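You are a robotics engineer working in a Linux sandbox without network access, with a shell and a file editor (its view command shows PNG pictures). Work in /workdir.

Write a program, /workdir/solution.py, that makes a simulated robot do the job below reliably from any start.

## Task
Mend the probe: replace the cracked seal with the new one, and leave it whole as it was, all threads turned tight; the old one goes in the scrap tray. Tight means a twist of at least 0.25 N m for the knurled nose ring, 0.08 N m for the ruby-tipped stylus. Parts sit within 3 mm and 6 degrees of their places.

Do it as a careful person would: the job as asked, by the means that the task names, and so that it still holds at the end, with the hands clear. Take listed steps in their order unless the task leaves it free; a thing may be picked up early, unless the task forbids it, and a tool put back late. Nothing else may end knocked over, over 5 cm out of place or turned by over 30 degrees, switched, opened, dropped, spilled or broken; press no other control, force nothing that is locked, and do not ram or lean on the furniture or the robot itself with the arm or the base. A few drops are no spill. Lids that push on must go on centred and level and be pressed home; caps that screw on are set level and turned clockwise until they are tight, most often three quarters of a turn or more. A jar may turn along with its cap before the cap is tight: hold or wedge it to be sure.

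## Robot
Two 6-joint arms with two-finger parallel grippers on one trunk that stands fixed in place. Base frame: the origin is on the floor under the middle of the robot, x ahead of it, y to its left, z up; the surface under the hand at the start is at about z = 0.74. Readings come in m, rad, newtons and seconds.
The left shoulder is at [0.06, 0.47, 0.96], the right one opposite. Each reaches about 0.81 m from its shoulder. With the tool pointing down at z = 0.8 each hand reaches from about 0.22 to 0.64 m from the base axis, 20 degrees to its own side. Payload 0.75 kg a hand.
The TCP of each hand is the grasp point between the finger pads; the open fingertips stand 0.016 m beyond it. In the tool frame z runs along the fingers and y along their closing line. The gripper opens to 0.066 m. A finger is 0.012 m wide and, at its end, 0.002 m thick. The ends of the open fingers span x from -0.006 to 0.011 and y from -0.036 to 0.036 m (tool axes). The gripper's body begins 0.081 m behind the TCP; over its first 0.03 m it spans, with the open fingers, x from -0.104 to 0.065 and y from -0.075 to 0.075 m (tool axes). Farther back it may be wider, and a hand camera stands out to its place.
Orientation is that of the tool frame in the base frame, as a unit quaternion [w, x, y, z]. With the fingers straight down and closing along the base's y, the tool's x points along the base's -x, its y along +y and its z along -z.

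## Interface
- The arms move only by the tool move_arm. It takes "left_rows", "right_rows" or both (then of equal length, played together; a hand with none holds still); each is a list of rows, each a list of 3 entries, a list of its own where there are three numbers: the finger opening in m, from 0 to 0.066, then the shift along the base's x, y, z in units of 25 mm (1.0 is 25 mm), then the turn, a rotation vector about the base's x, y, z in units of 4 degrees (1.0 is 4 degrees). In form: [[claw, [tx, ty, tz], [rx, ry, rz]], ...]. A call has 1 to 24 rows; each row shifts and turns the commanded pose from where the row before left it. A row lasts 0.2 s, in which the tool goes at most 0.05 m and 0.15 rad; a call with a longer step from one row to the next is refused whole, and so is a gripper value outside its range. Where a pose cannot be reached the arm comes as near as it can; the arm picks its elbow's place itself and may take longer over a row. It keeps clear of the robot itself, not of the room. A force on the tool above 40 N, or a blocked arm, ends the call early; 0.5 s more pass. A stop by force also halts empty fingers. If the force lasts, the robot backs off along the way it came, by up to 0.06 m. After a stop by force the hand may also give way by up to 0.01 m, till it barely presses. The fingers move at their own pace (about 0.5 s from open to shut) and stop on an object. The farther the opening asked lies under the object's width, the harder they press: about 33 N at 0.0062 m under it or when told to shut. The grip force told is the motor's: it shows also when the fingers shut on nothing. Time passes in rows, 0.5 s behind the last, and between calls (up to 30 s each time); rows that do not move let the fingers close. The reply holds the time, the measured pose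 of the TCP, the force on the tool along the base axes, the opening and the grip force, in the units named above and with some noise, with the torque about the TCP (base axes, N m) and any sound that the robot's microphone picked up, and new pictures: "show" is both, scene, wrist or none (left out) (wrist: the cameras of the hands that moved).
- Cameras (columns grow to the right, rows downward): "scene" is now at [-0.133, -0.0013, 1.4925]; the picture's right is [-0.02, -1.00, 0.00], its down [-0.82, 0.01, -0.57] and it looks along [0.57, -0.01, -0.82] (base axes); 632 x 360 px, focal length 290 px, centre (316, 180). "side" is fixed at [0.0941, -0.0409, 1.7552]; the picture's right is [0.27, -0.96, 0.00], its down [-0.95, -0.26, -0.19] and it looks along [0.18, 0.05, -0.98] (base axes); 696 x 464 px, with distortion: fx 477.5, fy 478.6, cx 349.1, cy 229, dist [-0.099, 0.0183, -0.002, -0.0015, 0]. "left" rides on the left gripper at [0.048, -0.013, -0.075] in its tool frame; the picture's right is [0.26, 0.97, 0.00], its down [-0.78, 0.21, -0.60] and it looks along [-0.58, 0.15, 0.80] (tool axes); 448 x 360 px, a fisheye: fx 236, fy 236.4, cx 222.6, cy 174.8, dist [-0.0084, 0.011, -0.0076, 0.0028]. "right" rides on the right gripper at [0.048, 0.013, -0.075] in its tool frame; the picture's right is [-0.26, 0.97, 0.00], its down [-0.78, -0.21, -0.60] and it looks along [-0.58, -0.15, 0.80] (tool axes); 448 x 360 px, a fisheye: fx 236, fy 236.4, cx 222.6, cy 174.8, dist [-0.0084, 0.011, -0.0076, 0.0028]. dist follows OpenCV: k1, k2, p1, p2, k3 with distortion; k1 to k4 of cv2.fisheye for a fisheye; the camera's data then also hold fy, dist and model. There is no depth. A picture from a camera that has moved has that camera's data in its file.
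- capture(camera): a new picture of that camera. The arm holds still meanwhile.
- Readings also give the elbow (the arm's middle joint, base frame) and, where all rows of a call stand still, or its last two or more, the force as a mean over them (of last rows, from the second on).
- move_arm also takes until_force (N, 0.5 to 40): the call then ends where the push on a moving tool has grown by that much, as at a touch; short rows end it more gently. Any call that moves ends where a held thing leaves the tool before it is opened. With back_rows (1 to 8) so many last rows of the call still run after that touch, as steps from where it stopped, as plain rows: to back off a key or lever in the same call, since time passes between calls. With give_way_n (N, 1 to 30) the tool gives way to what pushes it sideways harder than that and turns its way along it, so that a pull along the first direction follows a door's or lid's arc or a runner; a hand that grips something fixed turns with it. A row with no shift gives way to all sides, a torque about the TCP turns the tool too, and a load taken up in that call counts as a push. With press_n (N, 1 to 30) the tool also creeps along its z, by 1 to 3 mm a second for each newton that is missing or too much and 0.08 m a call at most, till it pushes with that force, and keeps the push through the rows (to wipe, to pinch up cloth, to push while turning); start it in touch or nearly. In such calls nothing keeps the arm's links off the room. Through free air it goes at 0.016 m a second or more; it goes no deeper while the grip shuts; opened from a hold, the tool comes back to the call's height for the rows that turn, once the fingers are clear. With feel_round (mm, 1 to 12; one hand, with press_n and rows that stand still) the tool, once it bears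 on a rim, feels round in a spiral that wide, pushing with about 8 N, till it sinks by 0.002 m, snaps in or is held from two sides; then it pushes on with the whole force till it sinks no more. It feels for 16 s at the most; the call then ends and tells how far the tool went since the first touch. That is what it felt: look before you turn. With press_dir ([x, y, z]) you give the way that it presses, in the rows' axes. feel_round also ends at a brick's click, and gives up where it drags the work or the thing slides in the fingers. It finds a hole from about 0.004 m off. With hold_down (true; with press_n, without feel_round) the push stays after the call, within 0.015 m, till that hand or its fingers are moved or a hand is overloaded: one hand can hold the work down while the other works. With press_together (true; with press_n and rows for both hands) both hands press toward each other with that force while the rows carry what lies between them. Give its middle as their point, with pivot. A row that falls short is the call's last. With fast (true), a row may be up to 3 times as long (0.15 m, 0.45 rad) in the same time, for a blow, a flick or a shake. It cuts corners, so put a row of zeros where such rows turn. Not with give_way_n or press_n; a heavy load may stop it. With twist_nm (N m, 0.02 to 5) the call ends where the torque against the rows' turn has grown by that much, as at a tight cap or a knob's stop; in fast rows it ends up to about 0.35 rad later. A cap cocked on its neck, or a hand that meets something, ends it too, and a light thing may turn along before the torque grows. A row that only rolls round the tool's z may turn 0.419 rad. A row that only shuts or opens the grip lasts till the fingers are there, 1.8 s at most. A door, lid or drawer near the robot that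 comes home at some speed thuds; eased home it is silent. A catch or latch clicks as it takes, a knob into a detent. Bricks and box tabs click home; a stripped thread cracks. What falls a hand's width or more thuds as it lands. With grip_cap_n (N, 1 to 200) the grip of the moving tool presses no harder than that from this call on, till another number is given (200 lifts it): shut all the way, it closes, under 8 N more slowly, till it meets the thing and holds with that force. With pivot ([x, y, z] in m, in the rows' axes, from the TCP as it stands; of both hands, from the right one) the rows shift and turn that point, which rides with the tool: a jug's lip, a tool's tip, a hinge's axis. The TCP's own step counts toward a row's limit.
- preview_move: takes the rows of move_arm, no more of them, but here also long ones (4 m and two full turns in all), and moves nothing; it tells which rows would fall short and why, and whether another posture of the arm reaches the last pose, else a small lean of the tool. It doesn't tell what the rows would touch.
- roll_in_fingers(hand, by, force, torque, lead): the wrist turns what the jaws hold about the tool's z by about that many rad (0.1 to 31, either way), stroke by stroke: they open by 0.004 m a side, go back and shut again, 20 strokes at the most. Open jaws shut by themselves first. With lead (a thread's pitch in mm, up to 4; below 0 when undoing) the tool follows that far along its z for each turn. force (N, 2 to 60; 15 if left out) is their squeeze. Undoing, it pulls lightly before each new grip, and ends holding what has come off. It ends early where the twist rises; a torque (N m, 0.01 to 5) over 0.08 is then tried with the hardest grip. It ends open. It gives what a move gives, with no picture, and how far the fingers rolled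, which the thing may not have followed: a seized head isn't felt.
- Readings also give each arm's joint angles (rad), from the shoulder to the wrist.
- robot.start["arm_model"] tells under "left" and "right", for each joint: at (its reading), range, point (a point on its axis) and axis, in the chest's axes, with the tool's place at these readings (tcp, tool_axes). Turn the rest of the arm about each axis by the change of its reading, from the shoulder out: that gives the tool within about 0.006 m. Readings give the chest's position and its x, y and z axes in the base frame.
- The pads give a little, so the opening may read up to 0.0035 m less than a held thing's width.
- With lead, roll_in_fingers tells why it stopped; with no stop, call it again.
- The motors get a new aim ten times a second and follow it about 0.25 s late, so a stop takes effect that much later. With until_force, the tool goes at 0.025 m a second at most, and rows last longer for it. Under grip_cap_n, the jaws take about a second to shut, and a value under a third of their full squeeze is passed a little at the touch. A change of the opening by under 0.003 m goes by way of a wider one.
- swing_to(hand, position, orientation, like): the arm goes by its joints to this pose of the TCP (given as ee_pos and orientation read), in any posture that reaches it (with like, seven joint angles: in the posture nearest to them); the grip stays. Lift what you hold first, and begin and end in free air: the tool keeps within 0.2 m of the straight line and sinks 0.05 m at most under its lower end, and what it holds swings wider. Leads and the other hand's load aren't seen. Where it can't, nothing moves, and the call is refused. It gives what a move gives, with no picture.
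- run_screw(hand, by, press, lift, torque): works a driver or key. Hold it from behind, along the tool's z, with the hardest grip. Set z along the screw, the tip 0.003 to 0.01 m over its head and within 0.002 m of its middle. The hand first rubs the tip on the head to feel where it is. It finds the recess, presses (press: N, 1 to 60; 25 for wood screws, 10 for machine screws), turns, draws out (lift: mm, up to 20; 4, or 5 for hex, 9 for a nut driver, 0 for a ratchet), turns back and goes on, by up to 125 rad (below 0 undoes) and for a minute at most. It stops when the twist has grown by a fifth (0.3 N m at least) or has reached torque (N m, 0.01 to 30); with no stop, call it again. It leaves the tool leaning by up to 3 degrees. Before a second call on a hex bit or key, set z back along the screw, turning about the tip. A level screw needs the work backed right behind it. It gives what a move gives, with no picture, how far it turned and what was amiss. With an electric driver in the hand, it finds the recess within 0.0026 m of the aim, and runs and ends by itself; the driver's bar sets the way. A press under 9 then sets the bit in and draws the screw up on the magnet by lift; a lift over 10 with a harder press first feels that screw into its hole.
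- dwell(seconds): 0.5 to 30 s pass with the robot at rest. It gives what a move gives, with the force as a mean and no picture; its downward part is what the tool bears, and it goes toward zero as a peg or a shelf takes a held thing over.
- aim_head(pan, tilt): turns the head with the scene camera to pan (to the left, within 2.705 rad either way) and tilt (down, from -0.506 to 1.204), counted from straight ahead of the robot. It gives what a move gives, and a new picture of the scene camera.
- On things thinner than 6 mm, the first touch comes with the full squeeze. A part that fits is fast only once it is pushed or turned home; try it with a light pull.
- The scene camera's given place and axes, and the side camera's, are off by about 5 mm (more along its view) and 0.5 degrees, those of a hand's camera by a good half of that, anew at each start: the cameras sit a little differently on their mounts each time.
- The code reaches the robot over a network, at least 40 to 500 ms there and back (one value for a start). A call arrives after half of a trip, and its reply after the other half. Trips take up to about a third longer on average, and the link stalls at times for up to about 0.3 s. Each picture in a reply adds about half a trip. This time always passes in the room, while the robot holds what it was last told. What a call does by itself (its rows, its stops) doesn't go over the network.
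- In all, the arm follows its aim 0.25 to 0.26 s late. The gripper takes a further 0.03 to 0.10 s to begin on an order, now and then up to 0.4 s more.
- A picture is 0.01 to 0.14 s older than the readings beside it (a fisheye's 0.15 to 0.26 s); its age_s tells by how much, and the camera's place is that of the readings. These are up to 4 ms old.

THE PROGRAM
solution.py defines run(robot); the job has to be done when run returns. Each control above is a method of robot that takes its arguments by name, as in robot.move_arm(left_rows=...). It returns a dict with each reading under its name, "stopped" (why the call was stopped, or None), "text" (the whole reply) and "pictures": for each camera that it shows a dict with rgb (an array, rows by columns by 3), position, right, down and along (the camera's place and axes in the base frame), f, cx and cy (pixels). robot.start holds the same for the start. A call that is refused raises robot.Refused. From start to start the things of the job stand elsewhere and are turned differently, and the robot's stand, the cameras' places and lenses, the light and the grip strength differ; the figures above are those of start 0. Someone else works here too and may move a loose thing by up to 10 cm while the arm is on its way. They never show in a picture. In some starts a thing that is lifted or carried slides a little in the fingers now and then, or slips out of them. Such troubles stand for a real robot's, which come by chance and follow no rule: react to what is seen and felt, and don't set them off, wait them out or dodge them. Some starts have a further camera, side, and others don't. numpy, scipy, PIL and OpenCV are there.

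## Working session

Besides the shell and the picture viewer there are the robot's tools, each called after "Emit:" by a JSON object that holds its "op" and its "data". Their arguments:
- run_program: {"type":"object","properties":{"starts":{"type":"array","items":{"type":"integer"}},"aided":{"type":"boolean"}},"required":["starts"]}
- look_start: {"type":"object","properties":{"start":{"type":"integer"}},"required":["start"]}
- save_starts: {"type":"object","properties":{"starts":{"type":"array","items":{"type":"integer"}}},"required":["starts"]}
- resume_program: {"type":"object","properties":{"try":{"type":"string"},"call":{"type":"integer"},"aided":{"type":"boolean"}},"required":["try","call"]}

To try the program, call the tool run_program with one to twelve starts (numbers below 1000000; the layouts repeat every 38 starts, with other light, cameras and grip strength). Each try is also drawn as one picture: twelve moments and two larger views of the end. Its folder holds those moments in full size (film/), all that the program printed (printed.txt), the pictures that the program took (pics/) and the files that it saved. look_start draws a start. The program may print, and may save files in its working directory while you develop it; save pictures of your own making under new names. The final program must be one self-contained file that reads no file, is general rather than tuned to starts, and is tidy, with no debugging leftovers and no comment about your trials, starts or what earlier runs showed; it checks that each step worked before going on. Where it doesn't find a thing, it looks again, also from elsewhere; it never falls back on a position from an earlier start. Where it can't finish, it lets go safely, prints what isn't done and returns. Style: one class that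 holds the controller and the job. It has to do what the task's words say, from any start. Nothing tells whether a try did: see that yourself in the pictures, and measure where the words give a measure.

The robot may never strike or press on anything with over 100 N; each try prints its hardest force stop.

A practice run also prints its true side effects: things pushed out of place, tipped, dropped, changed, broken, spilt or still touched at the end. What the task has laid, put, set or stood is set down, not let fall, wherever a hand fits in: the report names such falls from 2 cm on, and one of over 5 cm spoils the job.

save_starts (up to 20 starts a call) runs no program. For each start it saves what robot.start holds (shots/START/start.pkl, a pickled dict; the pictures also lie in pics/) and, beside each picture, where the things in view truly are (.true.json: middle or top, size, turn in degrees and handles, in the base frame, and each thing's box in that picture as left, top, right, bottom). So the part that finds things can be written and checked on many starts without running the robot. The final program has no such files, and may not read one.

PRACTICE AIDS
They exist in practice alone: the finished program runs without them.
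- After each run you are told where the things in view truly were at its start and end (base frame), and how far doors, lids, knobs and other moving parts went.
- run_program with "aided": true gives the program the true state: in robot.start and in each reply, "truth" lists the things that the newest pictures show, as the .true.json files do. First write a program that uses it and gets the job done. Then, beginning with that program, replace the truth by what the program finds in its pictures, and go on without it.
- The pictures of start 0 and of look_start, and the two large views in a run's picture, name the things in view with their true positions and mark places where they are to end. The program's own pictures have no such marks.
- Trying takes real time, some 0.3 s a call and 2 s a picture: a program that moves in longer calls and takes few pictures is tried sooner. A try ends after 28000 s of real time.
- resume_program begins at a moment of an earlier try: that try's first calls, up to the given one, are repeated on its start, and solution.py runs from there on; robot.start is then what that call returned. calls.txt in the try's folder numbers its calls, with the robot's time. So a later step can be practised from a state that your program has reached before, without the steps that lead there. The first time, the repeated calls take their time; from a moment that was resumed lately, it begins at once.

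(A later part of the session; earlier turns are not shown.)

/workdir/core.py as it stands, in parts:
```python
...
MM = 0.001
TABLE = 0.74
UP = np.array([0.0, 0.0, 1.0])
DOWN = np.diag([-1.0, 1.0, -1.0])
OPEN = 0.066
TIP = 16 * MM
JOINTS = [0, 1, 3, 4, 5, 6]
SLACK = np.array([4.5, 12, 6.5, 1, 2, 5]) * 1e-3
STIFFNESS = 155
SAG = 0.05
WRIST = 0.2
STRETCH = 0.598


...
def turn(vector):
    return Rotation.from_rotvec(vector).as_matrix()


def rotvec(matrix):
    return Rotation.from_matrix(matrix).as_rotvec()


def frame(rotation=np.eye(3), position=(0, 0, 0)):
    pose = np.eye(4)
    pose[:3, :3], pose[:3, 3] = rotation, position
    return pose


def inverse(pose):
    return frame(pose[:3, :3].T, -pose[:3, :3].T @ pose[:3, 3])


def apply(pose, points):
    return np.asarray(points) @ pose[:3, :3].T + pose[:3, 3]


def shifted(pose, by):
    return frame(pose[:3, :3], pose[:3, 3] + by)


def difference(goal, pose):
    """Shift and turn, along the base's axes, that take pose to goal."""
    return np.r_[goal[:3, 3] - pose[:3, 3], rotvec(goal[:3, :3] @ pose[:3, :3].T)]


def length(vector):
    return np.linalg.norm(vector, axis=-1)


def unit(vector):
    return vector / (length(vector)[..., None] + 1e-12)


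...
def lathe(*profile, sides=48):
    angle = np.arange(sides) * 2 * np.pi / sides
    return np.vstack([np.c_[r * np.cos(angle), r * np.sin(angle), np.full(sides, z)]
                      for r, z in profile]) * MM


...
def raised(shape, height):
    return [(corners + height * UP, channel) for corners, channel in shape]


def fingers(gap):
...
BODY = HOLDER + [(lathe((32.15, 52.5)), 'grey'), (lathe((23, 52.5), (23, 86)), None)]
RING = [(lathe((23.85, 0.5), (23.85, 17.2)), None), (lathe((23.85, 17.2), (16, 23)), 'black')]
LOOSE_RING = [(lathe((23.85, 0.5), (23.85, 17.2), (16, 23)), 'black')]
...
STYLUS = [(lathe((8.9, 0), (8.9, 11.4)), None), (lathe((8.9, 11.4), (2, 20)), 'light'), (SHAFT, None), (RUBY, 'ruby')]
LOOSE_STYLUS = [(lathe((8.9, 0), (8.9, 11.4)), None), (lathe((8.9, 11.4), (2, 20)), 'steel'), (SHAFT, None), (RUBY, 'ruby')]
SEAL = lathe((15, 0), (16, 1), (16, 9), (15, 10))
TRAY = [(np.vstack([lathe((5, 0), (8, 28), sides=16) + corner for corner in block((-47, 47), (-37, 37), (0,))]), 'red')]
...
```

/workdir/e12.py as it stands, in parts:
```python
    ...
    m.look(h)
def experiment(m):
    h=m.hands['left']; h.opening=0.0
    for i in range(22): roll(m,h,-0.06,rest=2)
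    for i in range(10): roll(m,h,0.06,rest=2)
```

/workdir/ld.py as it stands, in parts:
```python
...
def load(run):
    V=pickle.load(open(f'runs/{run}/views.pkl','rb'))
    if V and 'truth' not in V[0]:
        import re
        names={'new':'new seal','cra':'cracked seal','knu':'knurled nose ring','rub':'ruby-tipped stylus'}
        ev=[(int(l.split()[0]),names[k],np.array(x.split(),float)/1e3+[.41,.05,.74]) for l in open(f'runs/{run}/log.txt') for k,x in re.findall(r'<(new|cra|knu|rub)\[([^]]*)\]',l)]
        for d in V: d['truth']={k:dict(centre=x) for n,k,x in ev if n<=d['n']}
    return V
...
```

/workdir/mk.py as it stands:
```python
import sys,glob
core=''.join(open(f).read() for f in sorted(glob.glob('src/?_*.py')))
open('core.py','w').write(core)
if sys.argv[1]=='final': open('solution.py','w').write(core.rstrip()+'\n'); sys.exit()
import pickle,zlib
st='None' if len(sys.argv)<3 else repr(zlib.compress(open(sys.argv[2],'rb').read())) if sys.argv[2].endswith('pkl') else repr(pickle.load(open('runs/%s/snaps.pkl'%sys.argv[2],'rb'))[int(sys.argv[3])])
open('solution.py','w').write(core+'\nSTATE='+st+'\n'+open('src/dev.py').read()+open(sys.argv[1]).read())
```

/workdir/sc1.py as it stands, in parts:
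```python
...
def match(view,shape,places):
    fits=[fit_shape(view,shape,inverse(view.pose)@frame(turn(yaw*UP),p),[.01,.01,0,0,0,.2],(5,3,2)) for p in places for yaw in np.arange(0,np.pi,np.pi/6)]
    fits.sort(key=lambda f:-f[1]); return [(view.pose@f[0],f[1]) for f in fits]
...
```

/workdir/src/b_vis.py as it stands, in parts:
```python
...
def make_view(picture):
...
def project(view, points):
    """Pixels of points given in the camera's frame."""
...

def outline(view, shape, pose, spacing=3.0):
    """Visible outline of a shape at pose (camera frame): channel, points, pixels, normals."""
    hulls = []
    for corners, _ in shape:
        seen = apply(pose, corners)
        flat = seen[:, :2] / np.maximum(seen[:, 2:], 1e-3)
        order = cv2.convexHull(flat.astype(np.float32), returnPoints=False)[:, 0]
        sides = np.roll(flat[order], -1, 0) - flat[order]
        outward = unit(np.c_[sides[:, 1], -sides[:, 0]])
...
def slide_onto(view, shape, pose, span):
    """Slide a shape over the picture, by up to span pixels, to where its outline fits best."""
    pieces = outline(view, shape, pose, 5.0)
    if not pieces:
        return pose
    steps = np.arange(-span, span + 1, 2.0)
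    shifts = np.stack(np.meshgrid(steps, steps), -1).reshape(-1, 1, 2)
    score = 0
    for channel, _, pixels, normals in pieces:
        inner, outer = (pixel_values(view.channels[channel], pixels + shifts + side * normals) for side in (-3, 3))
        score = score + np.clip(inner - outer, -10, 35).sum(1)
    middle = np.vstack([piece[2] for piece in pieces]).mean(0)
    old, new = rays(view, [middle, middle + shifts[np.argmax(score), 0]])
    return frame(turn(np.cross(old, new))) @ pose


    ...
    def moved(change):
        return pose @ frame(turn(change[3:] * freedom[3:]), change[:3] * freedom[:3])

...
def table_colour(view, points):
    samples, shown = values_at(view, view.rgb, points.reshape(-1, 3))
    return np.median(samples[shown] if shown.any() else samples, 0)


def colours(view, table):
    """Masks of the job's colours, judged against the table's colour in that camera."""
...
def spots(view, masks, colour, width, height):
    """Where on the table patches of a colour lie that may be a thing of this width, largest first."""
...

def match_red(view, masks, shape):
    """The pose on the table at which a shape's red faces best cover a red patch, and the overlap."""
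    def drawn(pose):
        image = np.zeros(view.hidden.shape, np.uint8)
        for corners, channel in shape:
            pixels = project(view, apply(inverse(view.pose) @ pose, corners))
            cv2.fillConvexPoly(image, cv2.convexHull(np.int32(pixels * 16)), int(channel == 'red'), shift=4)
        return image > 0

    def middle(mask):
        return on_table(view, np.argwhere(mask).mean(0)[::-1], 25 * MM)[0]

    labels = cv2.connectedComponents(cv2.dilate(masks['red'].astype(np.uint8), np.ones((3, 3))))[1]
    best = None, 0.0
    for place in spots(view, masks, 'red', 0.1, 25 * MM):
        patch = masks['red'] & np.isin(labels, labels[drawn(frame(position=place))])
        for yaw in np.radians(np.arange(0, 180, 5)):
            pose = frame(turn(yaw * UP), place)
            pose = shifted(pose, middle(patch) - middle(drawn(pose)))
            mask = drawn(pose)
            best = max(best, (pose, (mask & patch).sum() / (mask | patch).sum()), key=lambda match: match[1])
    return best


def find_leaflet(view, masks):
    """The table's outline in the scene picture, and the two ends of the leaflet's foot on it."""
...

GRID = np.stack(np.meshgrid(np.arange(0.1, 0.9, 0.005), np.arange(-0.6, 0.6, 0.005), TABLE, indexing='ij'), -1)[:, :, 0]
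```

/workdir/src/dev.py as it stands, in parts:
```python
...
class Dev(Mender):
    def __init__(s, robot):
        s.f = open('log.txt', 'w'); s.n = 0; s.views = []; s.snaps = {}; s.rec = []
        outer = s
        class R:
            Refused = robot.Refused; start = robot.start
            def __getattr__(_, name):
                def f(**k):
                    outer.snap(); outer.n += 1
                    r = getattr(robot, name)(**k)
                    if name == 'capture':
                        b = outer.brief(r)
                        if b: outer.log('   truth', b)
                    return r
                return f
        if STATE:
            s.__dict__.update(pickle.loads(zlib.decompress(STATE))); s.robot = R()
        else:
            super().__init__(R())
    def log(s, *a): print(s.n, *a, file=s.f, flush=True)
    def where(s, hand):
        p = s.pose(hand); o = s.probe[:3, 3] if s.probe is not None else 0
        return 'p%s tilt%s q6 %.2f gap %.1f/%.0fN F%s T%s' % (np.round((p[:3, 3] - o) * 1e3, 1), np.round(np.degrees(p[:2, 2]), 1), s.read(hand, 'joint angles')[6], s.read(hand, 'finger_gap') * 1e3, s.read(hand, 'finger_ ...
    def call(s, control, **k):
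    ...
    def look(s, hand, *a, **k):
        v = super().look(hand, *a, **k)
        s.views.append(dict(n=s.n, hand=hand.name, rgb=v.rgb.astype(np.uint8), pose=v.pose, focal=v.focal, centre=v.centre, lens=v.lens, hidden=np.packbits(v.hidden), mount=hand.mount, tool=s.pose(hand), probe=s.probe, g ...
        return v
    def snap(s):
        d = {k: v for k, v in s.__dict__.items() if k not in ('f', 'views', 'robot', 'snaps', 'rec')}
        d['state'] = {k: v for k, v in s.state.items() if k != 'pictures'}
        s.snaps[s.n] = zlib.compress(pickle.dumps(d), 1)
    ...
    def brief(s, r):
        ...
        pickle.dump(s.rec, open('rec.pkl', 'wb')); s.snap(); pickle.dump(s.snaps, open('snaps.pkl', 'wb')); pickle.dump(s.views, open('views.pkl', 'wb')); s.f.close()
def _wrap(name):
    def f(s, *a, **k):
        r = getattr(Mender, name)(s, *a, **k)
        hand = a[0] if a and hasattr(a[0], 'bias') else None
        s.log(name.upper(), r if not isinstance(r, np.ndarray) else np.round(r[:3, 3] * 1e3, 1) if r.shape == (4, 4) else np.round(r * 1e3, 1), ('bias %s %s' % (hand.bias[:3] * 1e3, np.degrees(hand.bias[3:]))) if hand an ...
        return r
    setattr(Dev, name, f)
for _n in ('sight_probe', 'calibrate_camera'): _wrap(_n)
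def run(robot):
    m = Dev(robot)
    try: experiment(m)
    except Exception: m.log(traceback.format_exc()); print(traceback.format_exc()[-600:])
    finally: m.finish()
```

View /workdir/v/a.png

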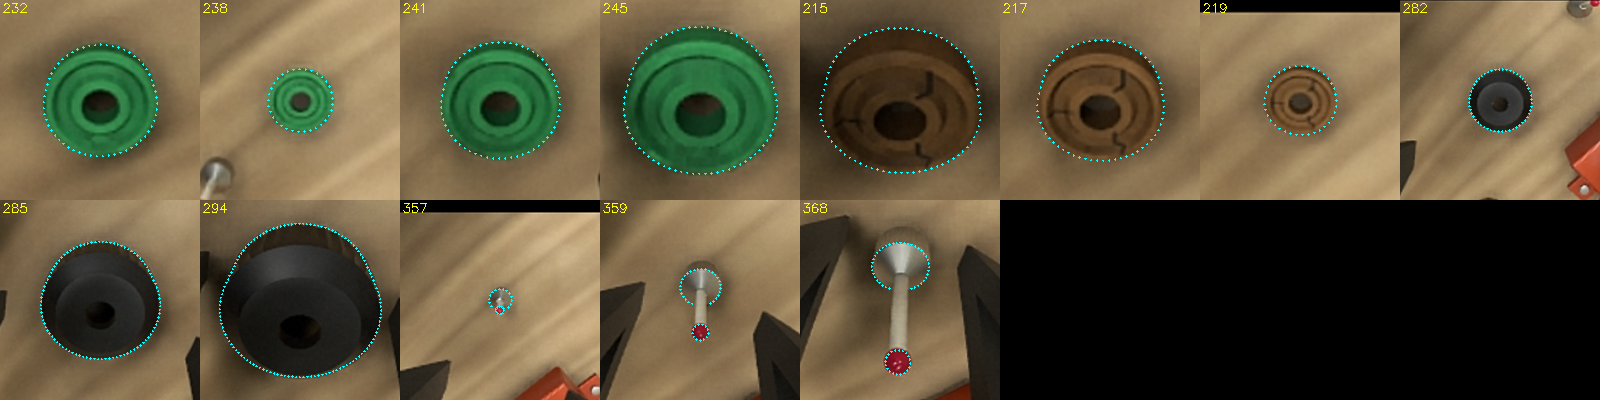

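```bash
cd /workdir; python3 - <<'E'
s=open('src/a_geom.py').read()
s=s.replace("STRETCH = 0.598\n","""STRETCH = 0.6
STROKE = 2.7
CARRY = 0.17
CLEAR = 0.21
GRID = np.stack(np.meshgrid(np.arange(0.1, 0.9, 0.005), np.arange(-0.6, 0.6, 0.005), TABLE, indexing='ij'), -1)[:, :, 0]


class Mishap(Exception):
    \"\"\"A step did not turn out as meant.\"\"\"
""")
s+='''def make_part(name, colour, mark, width, opening, seat, hold, fitted, loose=None, turns=0, tight=0.0):
    """A part of the probe; lengths in mm.

    mark: width and height of its coloured patch. seat: height of its foot on the probe.
    hold: where its axis lies along the tool's x, and how far the fingertips stay above its foot.
    """
    return SimpleNamespace(name=name, colour=colour, mark=np.array(mark) * MM, width=width * MM, opening=opening * MM,
                           seat=seat * MM, hold=np.array(hold) * MM, fitted=fitted, loose=loose or fitted,
                           thread=2 * np.pi * turns, tight=tight, place=None, in_hand=None)


def between(a, b, count):
    return np.linspace(a, b, count).reshape(-1, 3)


def clearance(tool, opening, points):
    """The least distance from the gripper at pose tool to any of the points."""
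    half = opening / 2 / MM
    boxes = np.array([[(-6, -half - 8, 2), (11, half + 8, 16)], [(-13, -half - 16, -17), (16, half + 16, 2)],
                      [(-20, -half - 28, -81), (20, half + 28, -17)], [(-35, -75, -220), (35, 75, -81)],
                      [(-104, -45, -220), (-35, 45, -81)], [(35, -35, -130), (65, 35, -65)]]) * MM
    local = apply(inverse(tool), points)[:, None]
    return length(local - np.clip(local, boxes[:, 0], boxes[:, 1])).min()


'''
open('src/a_geom.py','w').write(s)
s=open('src/b_vis.py').read()
s=s[:s.index("GRID = np.stack")]
s=s.replace('''def outline(''','''def hide(view, corners):
    """Mark what a convex solid (camera frame) covers in the picture."""
    cover = np.zeros(view.hidden.shape, np.uint8)
    cv2.fillConvexPoly(cover, cv2.convexHull(np.rint(project(view, corners)).astype(np.int32)), 1)
    view.hidden |= cv2.dilate(cover, np.ones((7, 7))) > 0


def outline(''')
open('src/b_vis.py','w').write(s)
E
cat > src/c_ctl.py <<'E'
class Mender:
    """The controller of both arms, and the job."""

    def __init__(self, robot):
        self.robot = robot
        self.state = robot.start
        self.hands = {}
        for name in ('left', 'right'):
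            model = robot.start['arm_model'][name]
            chest = np.array(robot.start['chest position'])
            hand = SimpleNamespace(name=name, model=model, chest=chest, shoulder=chest + model['point'][1],
                                   opening=OPEN, slack=np.zeros(6), bias=np.zeros(6), drag=[], load=None,
                                   table=None, parked=False)
            hand.aim = DOWN
            hand.mount = inverse(self.reading(hand)) @ make_view(robot.start['pictures'][name]).pose
            self.hands[name] = hand
        self.stylus = make_part('stylus', 'ruby', (5.5, 48), 16.7, 40, 111, (0.5, 4), STYLUS, LOOSE_STYLUS, 4, 0.08)
        self.ring = make_part('nose ring', 'black', (48, 15), 47.6, 66, 86, (0.5, 7), RING, LOOSE_RING, 3, 0.25)
        self.old_seal = make_part('cracked seal', 'brown', (32, 7), 30.4, 52, 94, (3, 3), [(SEAL, 'brown')])
        self.new_seal = make_part('new seal', 'green', (32, 7), 30.4, 52, 94, (3, 3), [(SEAL, 'green')])
        self.parts = [self.stylus, self.ring, self.old_seal, self.new_seal]
        self.worker = self.probe = self.tray = self.leaflet = self.bare = self.top = None

    # ------------------------------------------------------------ readings

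    def read(self, hand, what):
        return np.array(self.state[f'{hand.name}_{what}'], float)

    def reading(self, hand):
        return frame(Rotation.from_quat(np.roll(self.read(hand, 'orientation'), -1)).as_matrix(),
                     self.read(hand, 'ee_pos'))

    def heading(self, hand, position):
        """The turn about the vertical that points x from the shoulder at position."""
        out = position[:2] - hand.shoulder[:2]
        return turn(np.arctan2(out[1], out[0]) * UP)

    def corrected(self, hand, pose, sign=1):
        """A read pose with the error that the camera last found taken out (sign -1: put back in)."""
        tilt = turn(sign * self.heading(hand, pose[:3, 3]) @ hand.bias[3:])
        return frame(tilt @ pose[:3, :3], pose[:3, 3] + sign * hand.bias[:3])

    def pose(self, hand):
        return self.corrected(hand, self.reading(hand))

    def rolled(self, hand, pose):
        """How far the wrist is rolled at pose, anticlockwise from above."""
        across = self.heading(hand, pose[:3, 3]).T @ pose[:3, 1]
        return np.arctan2(-across[0], across[1])

    def stretch(self, hand, pose):
        """The distance from shoulder to wrist at pose."""
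        return length(apply(self.corrected(hand, pose, -1), -WRIST * UP) - hand.shoulder)

    def kinematics(self, hand, angles):
        """The tool's pose and its Jacobian at these joint angles."""
        model, chain, lines = hand.model, frame(position=hand.chest), []
        for angle, joint in zip(angles, JOINTS):
            axis, point = unit(np.array(model['axis'][joint])), np.array(model['point'][joint])
            lines.append((chain[:3, :3] @ axis, apply(chain, point)))
            swing = turn(axis * (angle - model['at'][joint]))
            chain = chain @ frame(swing, point - swing @ point)
        tool = chain @ frame(turn(rotvec(np.array(model['tool_axes']).T)), model['tcp'])
        return tool, np.array([np.r_[np.cross(axis, tool[:3, 3] - point), axis] for axis, point in lines]).T

    def holds(self, hand, part):
        return abs(self.read(hand, 'finger_gap') - part.width) < 3 * MM

    # ------------------------------------------------------------ motion

    def call(self, control, **arguments):
        self.state = getattr(self.robot, control)(**arguments)
        return self.state

    def sag(self, hand):
        """The turn by which the commanded pose lies above the arm as it hangs in its soft joints."""
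        return SAG * np.cross(self.read(hand, 'ee_pos') - hand.shoulder, UP)

    def step(self, hand, move=np.zeros(6), pace=0.03, swing=0.14, rest=0, **options):
        """Shift and turn the commanded pose by move, at pace metres and swing radians a row."""
        move = np.asarray(move, float)
        count = max(1, int(np.ceil(max(length(move[:3]) / pace, length(move[3:]) / swing))))
        row = [hand.opening, (move[:3] / count / 0.025).tolist(), (np.degrees(move[3:]) / count / 4).tolist()]
        rows = [row] * count + [[hand.opening, [0, 0, 0], [0, 0, 0]]] * rest
        for first in range(0, len(rows), 24):
            if self.call('move_arm', **{hand.name + '_rows': rows[first:first + 24]}, **options)['stopped']:
                break
        hand.aim = turn(move[3:]) @ hand.aim
        read = self.reading(hand)[:3, :3]
        if 'now the measured one' in self.state['text'] or length(rotvec(hand.aim @ read.T)) > 0.1:
            hand.aim = turn(self.sag(hand)) @ read
        if hand.load and not self.holds(hand, hand.load):
            raise Mishap(f'the {hand.load.name} slipped')

    def nudge(self, hand, move, **options):
        """A step that also takes up the slack of the joints that change direction."""
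        before = self.read(hand, 'joint angles')[JOINTS]
        tool, jacobian = self.kinematics(hand, before)
        reach = length(tool[:2, 3] - WRIST * tool[:2, 2] - hand.shoulder[:2])
        width = SLACK * [1, reach / 0.5, 1, 1, 1, 1]
        torques = -(jacobian[:3].T + np.cross(jacobian[3:].T, -WRIST * tool[:3, 2])) @ self.read(hand, 'wrist_force')
        hand.slack[1:3] = (torques[1:3] + [0.9 * reach, 0.2]) / STIFFNESS
        weighted = jacobian.T * [1, 1, 1, 0.04, 0.04, 0.04]
        wanted = np.linalg.solve(weighted @ jacobian + 2e-5 * np.eye(6), weighted @ move)
        extra = (np.sign(wanted) * width - hand.slack) * np.clip(abs(wanted) / 0.004, 0, 1)
        self.step(hand, move + jacobian @ extra, **options)
        went = self.read(hand, 'joint angles')[JOINTS] - before
        hand.slack = np.where(abs(went) > 0.005, np.sign(went) * width,
                              np.clip(hand.slack + wanted + extra - went, -width, width))

    def go(self, hand, goal, within=3 * MM, tries=7, **options):
        """Bring the tool to goal, correcting by the readings till it is there."""
        goal = self.in_reach(hand, goal)
        for attempt in range(tries + 1):
            pose = self.pose(hand)
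            miss = difference(goal, pose)
            if attempt == tries or (length(miss[:2]) < within and abs(miss[2]) < max(within, 1.5 * MM)
                                    and length(miss[3:5]) < 0.008 + 5 * within and abs(miss[5]) < 0.1):
                break
            if length(miss[3:]) > 0.15:
                sweep = self.heading(hand, goal[:3, 3]) @ self.heading(hand, pose[:3, 3]).T
                lead = sweep @ hand.aim @ pose[:3, :3].T @ sweep.T
                miss[3:] = rotvec(lead @ goal[:3, :3] @ hand.aim.T)
            if attempt < 2 or length(miss[3:5]) > 0.02 or abs(miss[2]) > 4 * MM:
                self.nudge(hand, miss * (1 if attempt < 2 else 0.7), **options)
            else:
                self.step(hand, miss * [0.7, 0.7, 0.5, 0.5, 0.5, 0.5], **options)
            if self.state['stopped']:
                raise Mishap(f'the {hand.name} arm was stopped')
        if length(miss[:3]) > 2 * within + 3 * MM:
            raise Mishap(f'the {hand.name} arm did not get to its place')

    def roll(self, hand, angle, swing=0.4, **options):
        """Roll the wrist, anticlockwise from above."""
        self.step(hand, np.r_[0, 0, 0, -angle * hand.aim[:, 2]], swing=swing, **options)

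    def rise(self, hand, height):
        """Draw the tool back along its own axis to a height above the table."""
        pose = self.pose(hand)
        way = pose[:3, 2] / pose[2, 2] if pose[2, 2] > -0.99 else UP
        if pose[2, 3] < TABLE + height - 10 * MM:
            self.go(hand, shifted(pose, way * (TABLE + height - pose[2, 3])), 8 * MM)

    def travel(self, hand, goal, within=8 * MM):
        """Go to a pose above the things on the table, with the other arm out of the way."""
        for other in self.hands.values():
            if other is not hand:
                self.park(other)
        hand.parked = False
        self.rise(hand, self.headroom())
        angle = self.rolled(hand, goal) - self.rolled(hand, self.pose(hand))
        if abs(angle) > 1:
            self.roll(hand, angle)
        self.go(hand, goal, within)

    def park(self, hand):
        if not hand.parked:
            self.rise(hand, self.headroom())
            self.roll(hand, -self.rolled(hand, self.pose(hand)))
            self.go(hand, self.upright(hand, hand.shoulder * [1, 1.06, 1] + [0.16, 0, 0.09]), 20 * MM, pace=0.04)
            hand.parked = True

    def grip(self, hand, opening):
        hand.opening = opening
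        self.step(hand, rest=1)

    def ease(self, hand):
        """Take the push off the tool and set it upright where it stands."""
        rotation = turn(0.7 * self.sag(hand) + np.cross(UP, self.pose(hand)[:3, 2])) @ self.reading(hand)[:3, :3]
        try:
            self.call('swing_to', hand=hand.name, position=(self.read(hand, 'ee_pos') + 6 * MM * UP).tolist(),
                      orientation=np.roll(Rotation.from_matrix(rotation).as_quat(), 1).tolist(),
                      like=self.read(hand, 'joint angles').tolist())
            hand.aim = rotation
        except self.robot.Refused:
            self.nudge(hand, np.r_[2 * MM * UP, 0, 0, 0])

    # ------------------------------------------------------------ planning

    def headroom(self):
        """The height at which the tool passes over the probe."""
        return CLEAR if self.stylus.place is None else CARRY

    def upright(self, hand, position, roll=0.0, lean=0.0):
        return frame(self.heading(hand, position) @ turn(roll * UP) @ turn([0, -lean, 0]) @ DOWN, position)

    def in_reach(self, hand, pose):
        """pose, leaning outward as far as the arm's reach asks."""
        lean = turn(self.heading(hand, pose[:3, 3]) @ [0, -0.004, 0])
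        for _ in range(250):
            if self.stretch(hand, pose) > STRETCH:
                pose = frame(lean @ pose[:3, :3], pose[:3, 3])
        return pose

    def grasp(self, hand, part, foot, roll=0.0, lean=0.0):
        """The tool's pose that holds a part standing on foot."""
        pose = self.upright(hand, foot + (part.hold[1] + 4 * MM * abs(lean)) * UP, roll, lean)
        return pose @ frame(position=(-part.hold[0], 0, -TIP))

    def obstacles(self, hand, but=None):
        """Points on all that the gripper must not meet."""
        rim = lambda x, y, z: np.vstack([between((-x, s * y, z), (x, s * y, z), 12) for s in (-1, 1)]
                                        + [between((s * x, -y, z), (s * x, y, z), 12) for s in (-1, 1)]) * MM
        tip = 162 if self.stylus.place is None else 117
        column = lathe((32, 52), (24, 75), (24, 109 if self.ring.place is None else 94), (5, 117), (3, tip), sides=12)
        back = np.cross(UP, unit(self.leaflet[0] - self.leaflet[1])) * 0.135 + 0.265 * UP
        foot = between(*self.leaflet, 25) - back * [0.1, 0.1, 0]
        points = [apply(self.probe, np.vstack([rim(45, 42, 35), rim(67, 12, 6), column])),
                  apply(self.tray, rim(54, 44, 28)), between(foot, foot + back, 18),
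                  between(between((0.19, -0.6, TABLE), (0.19, 0.6, TABLE), 60), between(
                      (0.19, -0.6, TABLE + 0.09), (0.19, 0.6, TABLE + 0.09), 60), 4) + hand.bias[:3]]
        points += [part.place + corners[::4] for part in self.parts for corners, _ in part.loose
                   if part is not but and part.place is not None]
        return np.vstack(points)

    def stance(self, hand, part, foot, leans=(0.0,)):
        """The best way for a hand to hold a part at foot, and its merit: clear of things, upright, unrolled."""
        points = self.obstacles(hand, part)
        points = points[np.argsort(length(points - foot - 0.1 * UP))[:700]]
        best = None, -np.inf
        for lean in leans:
            for roll in np.radians(np.arange(-150, 151, 15)):
                pose = self.grasp(hand, part, foot, roll, lean)
                cost = abs(lean) * (1 + abs(roll)) + 0.05 * abs(roll)
                if 2 - cost > best[1] and self.stretch(hand, pose) < STRETCH - 4 * MM:
                    room = min(clearance(pose @ frame(position=-back * UP), part.opening, points) for back in (0, 0.05, 0.1))
                    best = max(best, (pose, 2 * min(room / (16 * MM), 1) - cost), key=lambda choice: choice[1])
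        return best

    def free_spot(self, part, hands):
        """A bare place near the probe at which each of these hands can stand a part and take it."""
        room = cv2.distanceTransform(self.bare, cv2.DIST_L2, 5) * 0.005 / 0.04
        room = np.minimum(room, length(GRID - self.probe[:3, 3]) / 0.12)
        room = np.minimum(room, length(GRID - self.tray[:3, 3]) / 0.1)
        for other in self.parts:
            if other is not part and other.place is not None:
                room = np.minimum(room, length(GRID - other.place) / 0.08)
        merit = np.minimum(room, 1) - length(GRID - self.probe[:3, 3])
        for hand, limit in zip(hands, (0.575, 0.6)):
            merit -= 5 * np.maximum(length((GRID - hand.bias[:3] - hand.shoulder)[..., :2]) - limit, 0)
            merit -= 10 * np.maximum(0.255 + hand.bias[0] - GRID[..., 0], 0)
        places = GRID[::3, ::3].reshape(-1, 3)
        merit = merit[::3, ::3].ravel()
        return places[max(np.argsort(-merit)[:8], key=lambda index: merit[index] + 0.3 * sum(
            self.stance(hand, part, places[index], LEANS)[1] for hand in hands))]

    # ------------------------------------------------------------ seeing

    def look(self, hand):
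        view = make_view(self.robot.capture(camera=hand.name)['pictures'][hand.name])
        for corners, _ in fingers(float(self.read(hand, 'finger_gap')))[::2]:
            for shares in ((0, 0.6), (0.6, 1.2), (1.2, 1.6)):
                piece = np.vstack([corners[:4] + (corners[4:] - corners[:4]) * share for share in shares])
                hide(view, apply(inverse(hand.mount), piece))
        view.pose = self.pose(hand) @ hand.mount
        return view

    def overview(self, pan=0.0, tilt=0.95):
        """A picture of the whole table with both arms aside, and its colours."""
        for hand in self.hands.values():
            self.park(hand)
        view = make_view(self.call('aim_head', pan=pan, tilt=tilt)['pictures']['scene'])
        return view, colours(view, table_colour(view, GRID[32:80, 100:180]))

    def survey(self):
        """Find the probe, the tray, the leaflet, the new seal and the bare table."""
        for pan, tilt in ((0, 0.95), (0.3, 0.85), (-0.3, 0.85), (0, 1.15)):
            view, masks = self.overview(pan, tilt)
            self.probe = find_red(view, masks, BODY + raised(RING, self.ring.seat))
            self.tray = find_red(view, masks, TRAY)
            if self.probe is not None and self.tray is not None:
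                self.bare, self.top, self.leaflet = find_leaflet(view, masks)
                self.new_seal.place = next(iter(spots(view, masks, 'green', *self.new_seal.mark)), None)
                return
        raise Mishap('the probe and the scrap tray were not both found')

    def calibrate(self, hand):
        """Find how the hand's camera sits, from its fingers, and how far the arm's readings are off."""
        out = (self.probe[:3, 3] - hand.shoulder) * [1, 1, 0]
        position = self.probe[:3, 3] - unit(out) * max(length(out) - 0.56, 0.02) + 0.22 * UP
        self.travel(hand, self.upright(hand, position))
        view = self.look(hand)
        view.hidden[:] = False
        nominal = inverse(hand.mount)
        shape = [(apply(nominal, corners), channel) for corners, channel in fingers(OPEN)]
        pose, share, _ = fit_shape(view, shape, frame(), [3 * MM, 3 * MM, 5 * MM] + [0.004] * 3, (16, 12, 8, 5, 3, 2, 2))
        if share > 0.7:
            hand.mount = inverse(pose @ nominal)
        for roll in (0, 0.5, -0.5):
            self.go(hand, self.upright(hand, position, roll), 10 * MM)
            view = self.look(hand)
            if self.sight_probe(hand, view, [self.ring, self.stylus], shift=0.03, tilt=0.08, span=90):
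                hand.table = table_colour(view, GRID[self.bare > 0])
                return
        raise Mishap(f'the {hand.name} camera does not find the probe')

    def sight_probe(self, hand, view, parts, shift=5 * MM, tilt=0.003, span=20):
        """Measure the tool's true pose against the probe, which is screwed to the table."""
        shape = BODY + [solid for part in parts for solid in raised(part.fitted, part.seat)]
        guess = inverse(view.pose) @ self.probe
        freedom = [shift] * 3 + [tilt, tilt, 0.06]
        seen, share, count = max((fit_shape(view, shape, start, freedom)
                                  for start in (guess, slide_onto(view, shape, guess, span))), key=lambda fit: fit[1])
        if share < 0.55 or count < 50:
            return False
        view.pose = self.probe @ inverse(seen)
        hand.bias = difference(view.pose @ inverse(hand.mount), self.reading(hand))
        hand.bias[3:] = self.heading(hand, self.read(hand, 'ee_pos')).T @ hand.bias[3:]
        return True

    def sight_part(self, hand, part, floor=0.0):
        """Look for a part standing loose; notes where it is."""
        view = self.look(hand)
        places = spots(view, colours(view, hand.table), part.colour, *part.mark)[:5]
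        places += [] if part.place is None else [part.place * [1, 1, 0] + (TABLE + floor) * UP]
        fits = [fit_shape(view, part.loose, inverse(view.pose) @ frame(position=place),
                          [0.01, 0.01, 0.005, 0.005, 0.005, 0], (6, 4, 3, 2, 2)) for place in places]
        seen, share, count = max(fits, key=lambda fit: fit[1] * (fit[2] > 12), default=(None, 0, 0))
        if share < 0.45 or count <= 12:
            return False
        part.place = (view.pose @ seen)[:3, 3]
        return True

    def sight_load(self, hand, view):
        """Measure how the held part sits in the fingers, and mask it out of the view."""
        part = hand.load
        seen, share, _ = fit_shape(view, part.loose, inverse(hand.mount) @ part.in_hand,
                                   [2 * MM, 0.5 * MM, 2 * MM, 0.005, 0.01, 0])
        if share > 0.4:
            part.in_hand = hand.mount @ seen
        for corners, _ in part.loose:
            hide(view, apply(inverse(hand.mount) @ part.in_hand, corners))
        return share > 0.4

    def sight_fitted(self, view, part):
        """How far above its seat a part is on the probe; None if it is not on it."""
        seat = inverse(view.pose) @ shifted(self.probe, part.seat * UP)
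        seen, share, count = fit_shape(view, part.fitted, seat, [0.5 * MM, 0.5 * MM, 3 * MM, 0.005, 0.005, 0])
        return (inverse(seat) @ seen)[2, 3] if share > 0.45 and count > 12 else None

E
cat > src/d_job.py <<'E'
    # ------------------------------------------------------------ on the table

    def best_hand(self, part, foot, preferred):
        """The hand that handles a part at foot best, and its pose there."""
        choices = [(hand, *self.stance(hand, part, foot, LEANS)) for hand in self.hands.values()]
        hand, pose, _ = max(choices, key=lambda choice: choice[2] + 0.35 * (choice[0] is preferred))
        if pose is None:
            raise Mishap(f'the place of the {part.name} is out of reach')
        return hand, pose

    def hover(self, hand, pose):
        """Travel to where the tool's axis, as it lies at pose, is at travelling height."""
        self.travel(hand, shifted(pose, pose[:3, 2] / pose[2, 2] * (TABLE + self.headroom() - pose[2, 3])))

    def guesses(self, part):
        """Places to look for a part: where it was, where the head sees its like, then all over the table."""
        last = self.probe[:3, 3] if part.place is None else part.place
        if part.place is not None:
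            yield last
        colour, mark = ('steel', (18 * MM, 10 * MM)) if part is self.stylus else (part.colour, part.mark)
        yield from sorted(spots(*self.overview(), colour, *mark), key=lambda place: length(place - last))[:3]
        sweep = GRID[30:100:22, ::25][self.top[30:100:22, ::25] > 0]
        yield from sweep[np.argsort(length(sweep - last))[:14]]

    def find(self, part):
        for place in self.guesses(part):
            hand = min(self.hands.values(), key=lambda hand: length(place - hand.shoulder) + 0.1 * hand.parked)
            out = (place - hand.shoulder) * [1, 1, 0]
            position = hand.shoulder * [1, 1, 0] + unit(out) * min(length(out) - 0.03, 0.56)
            self.travel(hand, self.upright(hand, position + (TABLE + self.headroom()) * UP))
            self.grip(hand, OPEN)
            if self.sight_part(hand, part):
                return
        raise Mishap(f'the {part.name} was not found')

    def close_on(self, hand, part, foot):
        """Shut the fingers on a part standing on foot."""
        pose = self.pose(hand)
        self.grip(hand, 0.0)
        if not self.holds(hand, part):
            self.grip(hand, 0.0)
        if not self.holds(hand, part):
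            self.grip(hand, part.opening)
            raise Mishap(f'the fingers missed the {part.name}')
        lean = np.arctan2(pose[2, 0], -pose[2, 2])
        part.in_hand = frame(turn([0, -lean, 0]) @ DOWN, apply(inverse(pose), foot) * [1, 0, 1])
        hand.load = part

    def pick_up(self, part, preferred):
        """Take a part from the table, looking again on the way in case it has been moved."""
        self.find(part)
        hand, pose = self.best_hand(part, part.place * [1, 1, 0] + TABLE * UP, preferred)
        offset = shifted(pose, -(part.place * [1, 1, 0] + TABLE * UP))
        hand.opening = part.opening
        self.hover(hand, pose)
        for back, within in ((45 * MM, 4 * MM), (18 * MM, 2 * MM), (0, 1.5 * MM), (0, 2 * MM)):
            before = part.place
            if not self.sight_part(hand, part) or length((part.place - before)[:2]) > 6 * MM + back / 2:
                raise Mishap(f'the {part.name} is not where it was')
            self.go(hand, shifted(offset, part.place - back * pose[:3, 2]), within)
        self.close_on(hand, part, part.place)
        self.rise(hand, self.headroom())
        return hand

    def put_down(self, hand, foot):
        """Stand the held part on foot, let go once it bears, and see that it stands there."""
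        part = hand.load
        lean = np.arctan2(-part.in_hand[0, 2], -part.in_hand[2, 2])
        pose, _ = self.stance(hand, part, foot, LEANS if part is self.old_seal else [lean])
        if pose is None:
            pose = self.in_reach(hand, self.grasp(hand, part, foot, 0, lean))
        self.hover(hand, pose)
        self.sight_load(hand, self.look(hand))
        self.go(hand, shifted(pose, foot + 12 * MM * UP - (pose @ part.in_hand)[:3, 3]), 4 * MM)
        self.step(hand, rest=16, press_n=2, press_dir=[0, 0, -1])
        part.place = (self.pose(hand) @ part.in_hand)[:3, 3]
        hand.load = None
        self.grip(hand, min(part.opening, part.width + 16 * MM))
        self.rise(hand, 70 * MM)
        return self.sight_part(hand, part, foot[2] - TABLE)

    def fetch(self, part, taker):
        """Get a part into a hand that points straight down, by way of the table where need be."""
        for _ in range(3):
            hand = next((hand for hand in self.hands.values() if hand.load is part), None) or self.pick_up(part, taker)
            if hand is taker and (abs(part.in_hand[0, 2]) < 0.05 or part is self.old_seal):
                return
            self.put_down(hand, self.free_spot(part, [taker] if hand is taker else [taker, hand]))
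        raise Mishap(f'the {part.name} did not get into the {taker.name} hand')

    def scrap(self, part):
        """Lay a part in the scrap tray."""
        hand, pose = self.best_hand(part, apply(self.tray, 4 * MM * UP), self.worker)
        self.fetch(part, hand)
        self.hover(hand, pose)
        view = self.look(hand)
        self.sight_load(hand, view)
        guess = slide_onto(view, TRAY, inverse(view.pose) @ self.tray, 30)
        seen, share, count = fit_shape(view, TRAY, guess, [0.02, 0.02, 0.003, 0.005, 0.005, 0.1])
        if share < 0.5 or count < 30:
            tray = find_red(*self.overview(), TRAY)
            self.tray = self.tray if tray is None else tray
            raise Mishap('the scrap tray is not where it was')
        self.tray = view.pose @ seen
        stands = self.put_down(hand, apply(self.tray, 4 * MM * UP))
        if not stands or (abs(apply(inverse(self.tray), part.place)[:2]) > [40 * MM, 30 * MM]).any():
            raise Mishap(f'the {part.name} is not in the tray')

    # ------------------------------------------------------------ at the probe

    def under(self, part):
        """The parts that show on the probe below a part."""
        return [self.ring] if part is self.stylus else []

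    def inspect(self, part, roll):
        """Look at the probe from above; gives how far a part is above its seat, or None."""
        hand = self.worker
        hand.opening = part.opening
        height = CLEAR if part is self.stylus else CARRY
        self.rise(hand, height)
        for aside in (0, 0.6, 1.2):
            self.travel(hand, self.upright(hand, apply(self.probe, height * UP), roll - aside * np.copysign(1, roll)), 5 * MM)
            view = self.look(hand)
            if self.sight_probe(hand, view, self.under(part)):
                return self.sight_fitted(view, part)
        raise Mishap('the camera does not find the probe')

    def take_hold(self, part, roll, look=True):
        """Grip a part on the probe, in line with its axis."""
        hand, foot = self.worker, apply(self.probe, part.seat * UP)
        pose = self.grasp(hand, part, foot + (1.5 * MM * UP if part.thread else 0), roll)
        for above in (45 * MM, 15 * MM) if look else ():
            self.go(hand, shifted(pose, above * UP))
            self.sight_probe(hand, self.look(hand), self.under(part) + [part])
        self.go(hand, pose, 1.5 * MM)
        self.close_on(hand, part, foot)

    def wind_back(self, part, roll):
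        """Let go of a part on the probe, roll the wrist back and take hold again."""
        hand = self.worker
        hand.load = None
        self.grip(hand, part.opening)
        self.roll(hand, roll - self.rolled(hand, self.pose(hand)))
        hand.drag.append(abs(self.read(hand, 'ft_torque')[2]))
        self.take_hold(part, roll, look=False)

    def comes_off(self):
        """Pull lightly at the held part; tells whether it follows."""
        hand = self.worker
        before = self.pose(hand)[2, 3]
        self.nudge(hand, np.r_[9 * MM * UP, 0, 0, 0], rest=2)
        return self.pose(hand)[2, 3] - before > 5 * MM

    def remove(self, part):
        """Take a part off the probe; the stylus and the ring are stood aside."""
        hand, roll = self.worker, -STROKE if part.thread else 0.0
        if hand.load is not part:
            if self.inspect(part, roll) is None:
                if part.place is None:
                    raise Mishap(f'the {part.name} does not show on the probe')
                return self.find(part)
            self.take_hold(part, roll)
            if part.thread:
                self.unscrew(part)
            part.place = self.probe[:3, 3]
            self.nudge(hand, np.r_[25 * MM * UP, 0, 0, 0], pace=5 * MM)
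            self.rise(hand, CARRY)
        if part.thread and not self.put_down(hand, self.free_spot(part, [hand])):
            self.find(part)

    def unscrew(self, part):
        for _ in range(int(part.thread / STROKE)):
            self.roll(self.worker, 0.4, swing=0.1)
            self.roll(self.worker, 2 * STROKE - 0.4)
            part.engaged -= 2 * STROKE
            if part.engaged < 0 and self.comes_off():
                part.engaged = 0.0
                return
            self.wind_back(part, -STROKE)
        raise Mishap(f'the {part.name} does not come off')

    def set_on(self, part):
        """Bring the held part onto the probe's axis and feel it down to where it belongs."""
        hand, roll = self.worker, STROKE if part.thread else 0.0
        entry = 110 * MM if part is self.ring else 124 * MM
        self.travel(hand, self.upright(hand, apply(self.probe, CARRY * UP), roll))
        for height, within in ((entry + 12 * MM, 2 * MM), (entry, 1 * MM)):
            view = self.look(hand)
            self.sight_load(hand, view)
            self.sight_probe(hand, view, self.under(part))
            self.go(hand, self.upright(hand, apply(self.probe, height * UP), roll) @ frame(position=-part.in_hand[:3, 3]), within)
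        self.step(hand, rest=8, press_n=4, feel_round=4)
        self.ease(hand)
        if (self.pose(hand) @ part.in_hand)[2, 3] > TABLE + part.seat + 7 * MM:
            raise Mishap(f'the {part.name} does not go on')
        if part.thread:
            self.roll(hand, -STROKE, swing=0.3, press_n=3)
            self.ease(hand)
            if self.comes_off():
                raise Mishap(f'the thread of the {part.name} did not take')
            part.engaged = STROKE
        part.place = hand.load = None
        self.grip(hand, part.opening)

    def twist(self, part, angle):
        """Turn the held part clockwise; gives the twist with which it resists."""
        hand = self.worker
        self.roll(hand, -angle)
        part.engaged += angle
        return self.read(hand, 'ft_torque')[2] - np.median(hand.drag)

    def tighten(self, part):
        """Run a part down its thread and turn it till it resists with about twice the twist asked."""
        hand, twists = self.worker, [0.0]
        while part.engaged < 2 * part.thread:
            room = self.rolled(hand, self.pose(hand)) + STROKE
            to_seat = part.thread - part.engaged
            if room < 0.1 or (to_seat > 0.9 and to_seat < 1.1 and room < 2):
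                self.wind_back(part, STROKE)
                twists = [0.0]
            else:
                twists.append(self.twist(part, min(room, max(to_seat - 1, 0.06 if twists[-1] > part.tight else 0.2))))
                if min(twists[-2:]) > 1.5 * part.tight + 0.03:
                    return
        raise Mishap(f'the {part.name} does not get tight')

    def refit(self, part):
        """Put a part on the probe, turn it tight if it has a thread, and see that it is seated."""
        hand, roll = self.worker, STROKE if part.thread else 0.0
        if not part.engaged:
            self.fetch(part, hand)
            self.set_on(part)
        elif self.inspect(part, roll) is None:
            part.engaged = 0.0
            raise Mishap(f'the {part.name} is not on the probe')
        if part.thread:
            self.wind_back(part, roll)
            self.tighten(part)
            hand.load = None
            self.grip(hand, part.opening)
        above = self.inspect(part, np.clip(self.rolled(hand, self.pose(hand)), -STROKE, STROKE))
        if above is None or above > 3 * MM:
            raise Mishap(f'the {part.name} is not seated')

    # ------------------------------------------------------------ the job

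    def recover(self):
        """After a mishap: note a part that has left the fingers, and get the hands up."""
        for hand in self.hands.values():
            if hand.load and (hand.load.engaged or not self.holds(hand, hand.load)):
                part, hand.load = hand.load, None
                if not part.engaged:
                    part.place = self.pose(hand)[:3, 3] * [1, 1, 0] + TABLE * UP
                self.grip(hand, part.opening)
            if not hand.parked:
                self.rise(hand, self.headroom())

    def persist(self, action, *arguments, tries=5):
        for attempt in range(tries):
            try:
                if attempt:
                    self.recover()
                return action(*arguments)
            except (Mishap, self.robot.Refused) as mishap:
                self.note(mishap)
                if attempt == tries - 1:
                    raise

    def note(self, mishap):
        print(f'{mishap}')

    def prepare(self):
        self.survey()
        helper, self.worker = sorted(self.hands.values(), key=lambda hand: -length(self.probe[:3, 3] - hand.shoulder))
        self.calibrate(helper)
        self.calibrate(self.worker)
        self.go(self.worker, self.upright(self.worker, apply(self.probe, 0.195 * UP)), 5 * MM)
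        self.sight_probe(self.worker, self.look(self.worker), [self.ring, self.stylus], shift=0.01, tilt=0.03)

    def let_go(self):
        """Leave things safe: nothing in the fingers, both arms aside."""
        self.recover()
        for hand in self.hands.values():
            if hand.load:
                self.put_down(hand, self.free_spot(hand.load, [hand]))
        for hand in self.hands.values():
            self.park(hand)

    def steps(self):
        return [('find the probe', self.prepare),
                ('take the stylus off', self.remove, self.stylus),
                ('take the nose ring off', self.remove, self.ring),
                ('take the cracked seal off', self.remove, self.old_seal),
                ('put the cracked seal in the scrap tray', self.scrap, self.old_seal),
                ('fit the new seal', self.refit, self.new_seal),
                ('screw the nose ring tight', self.refit, self.ring),
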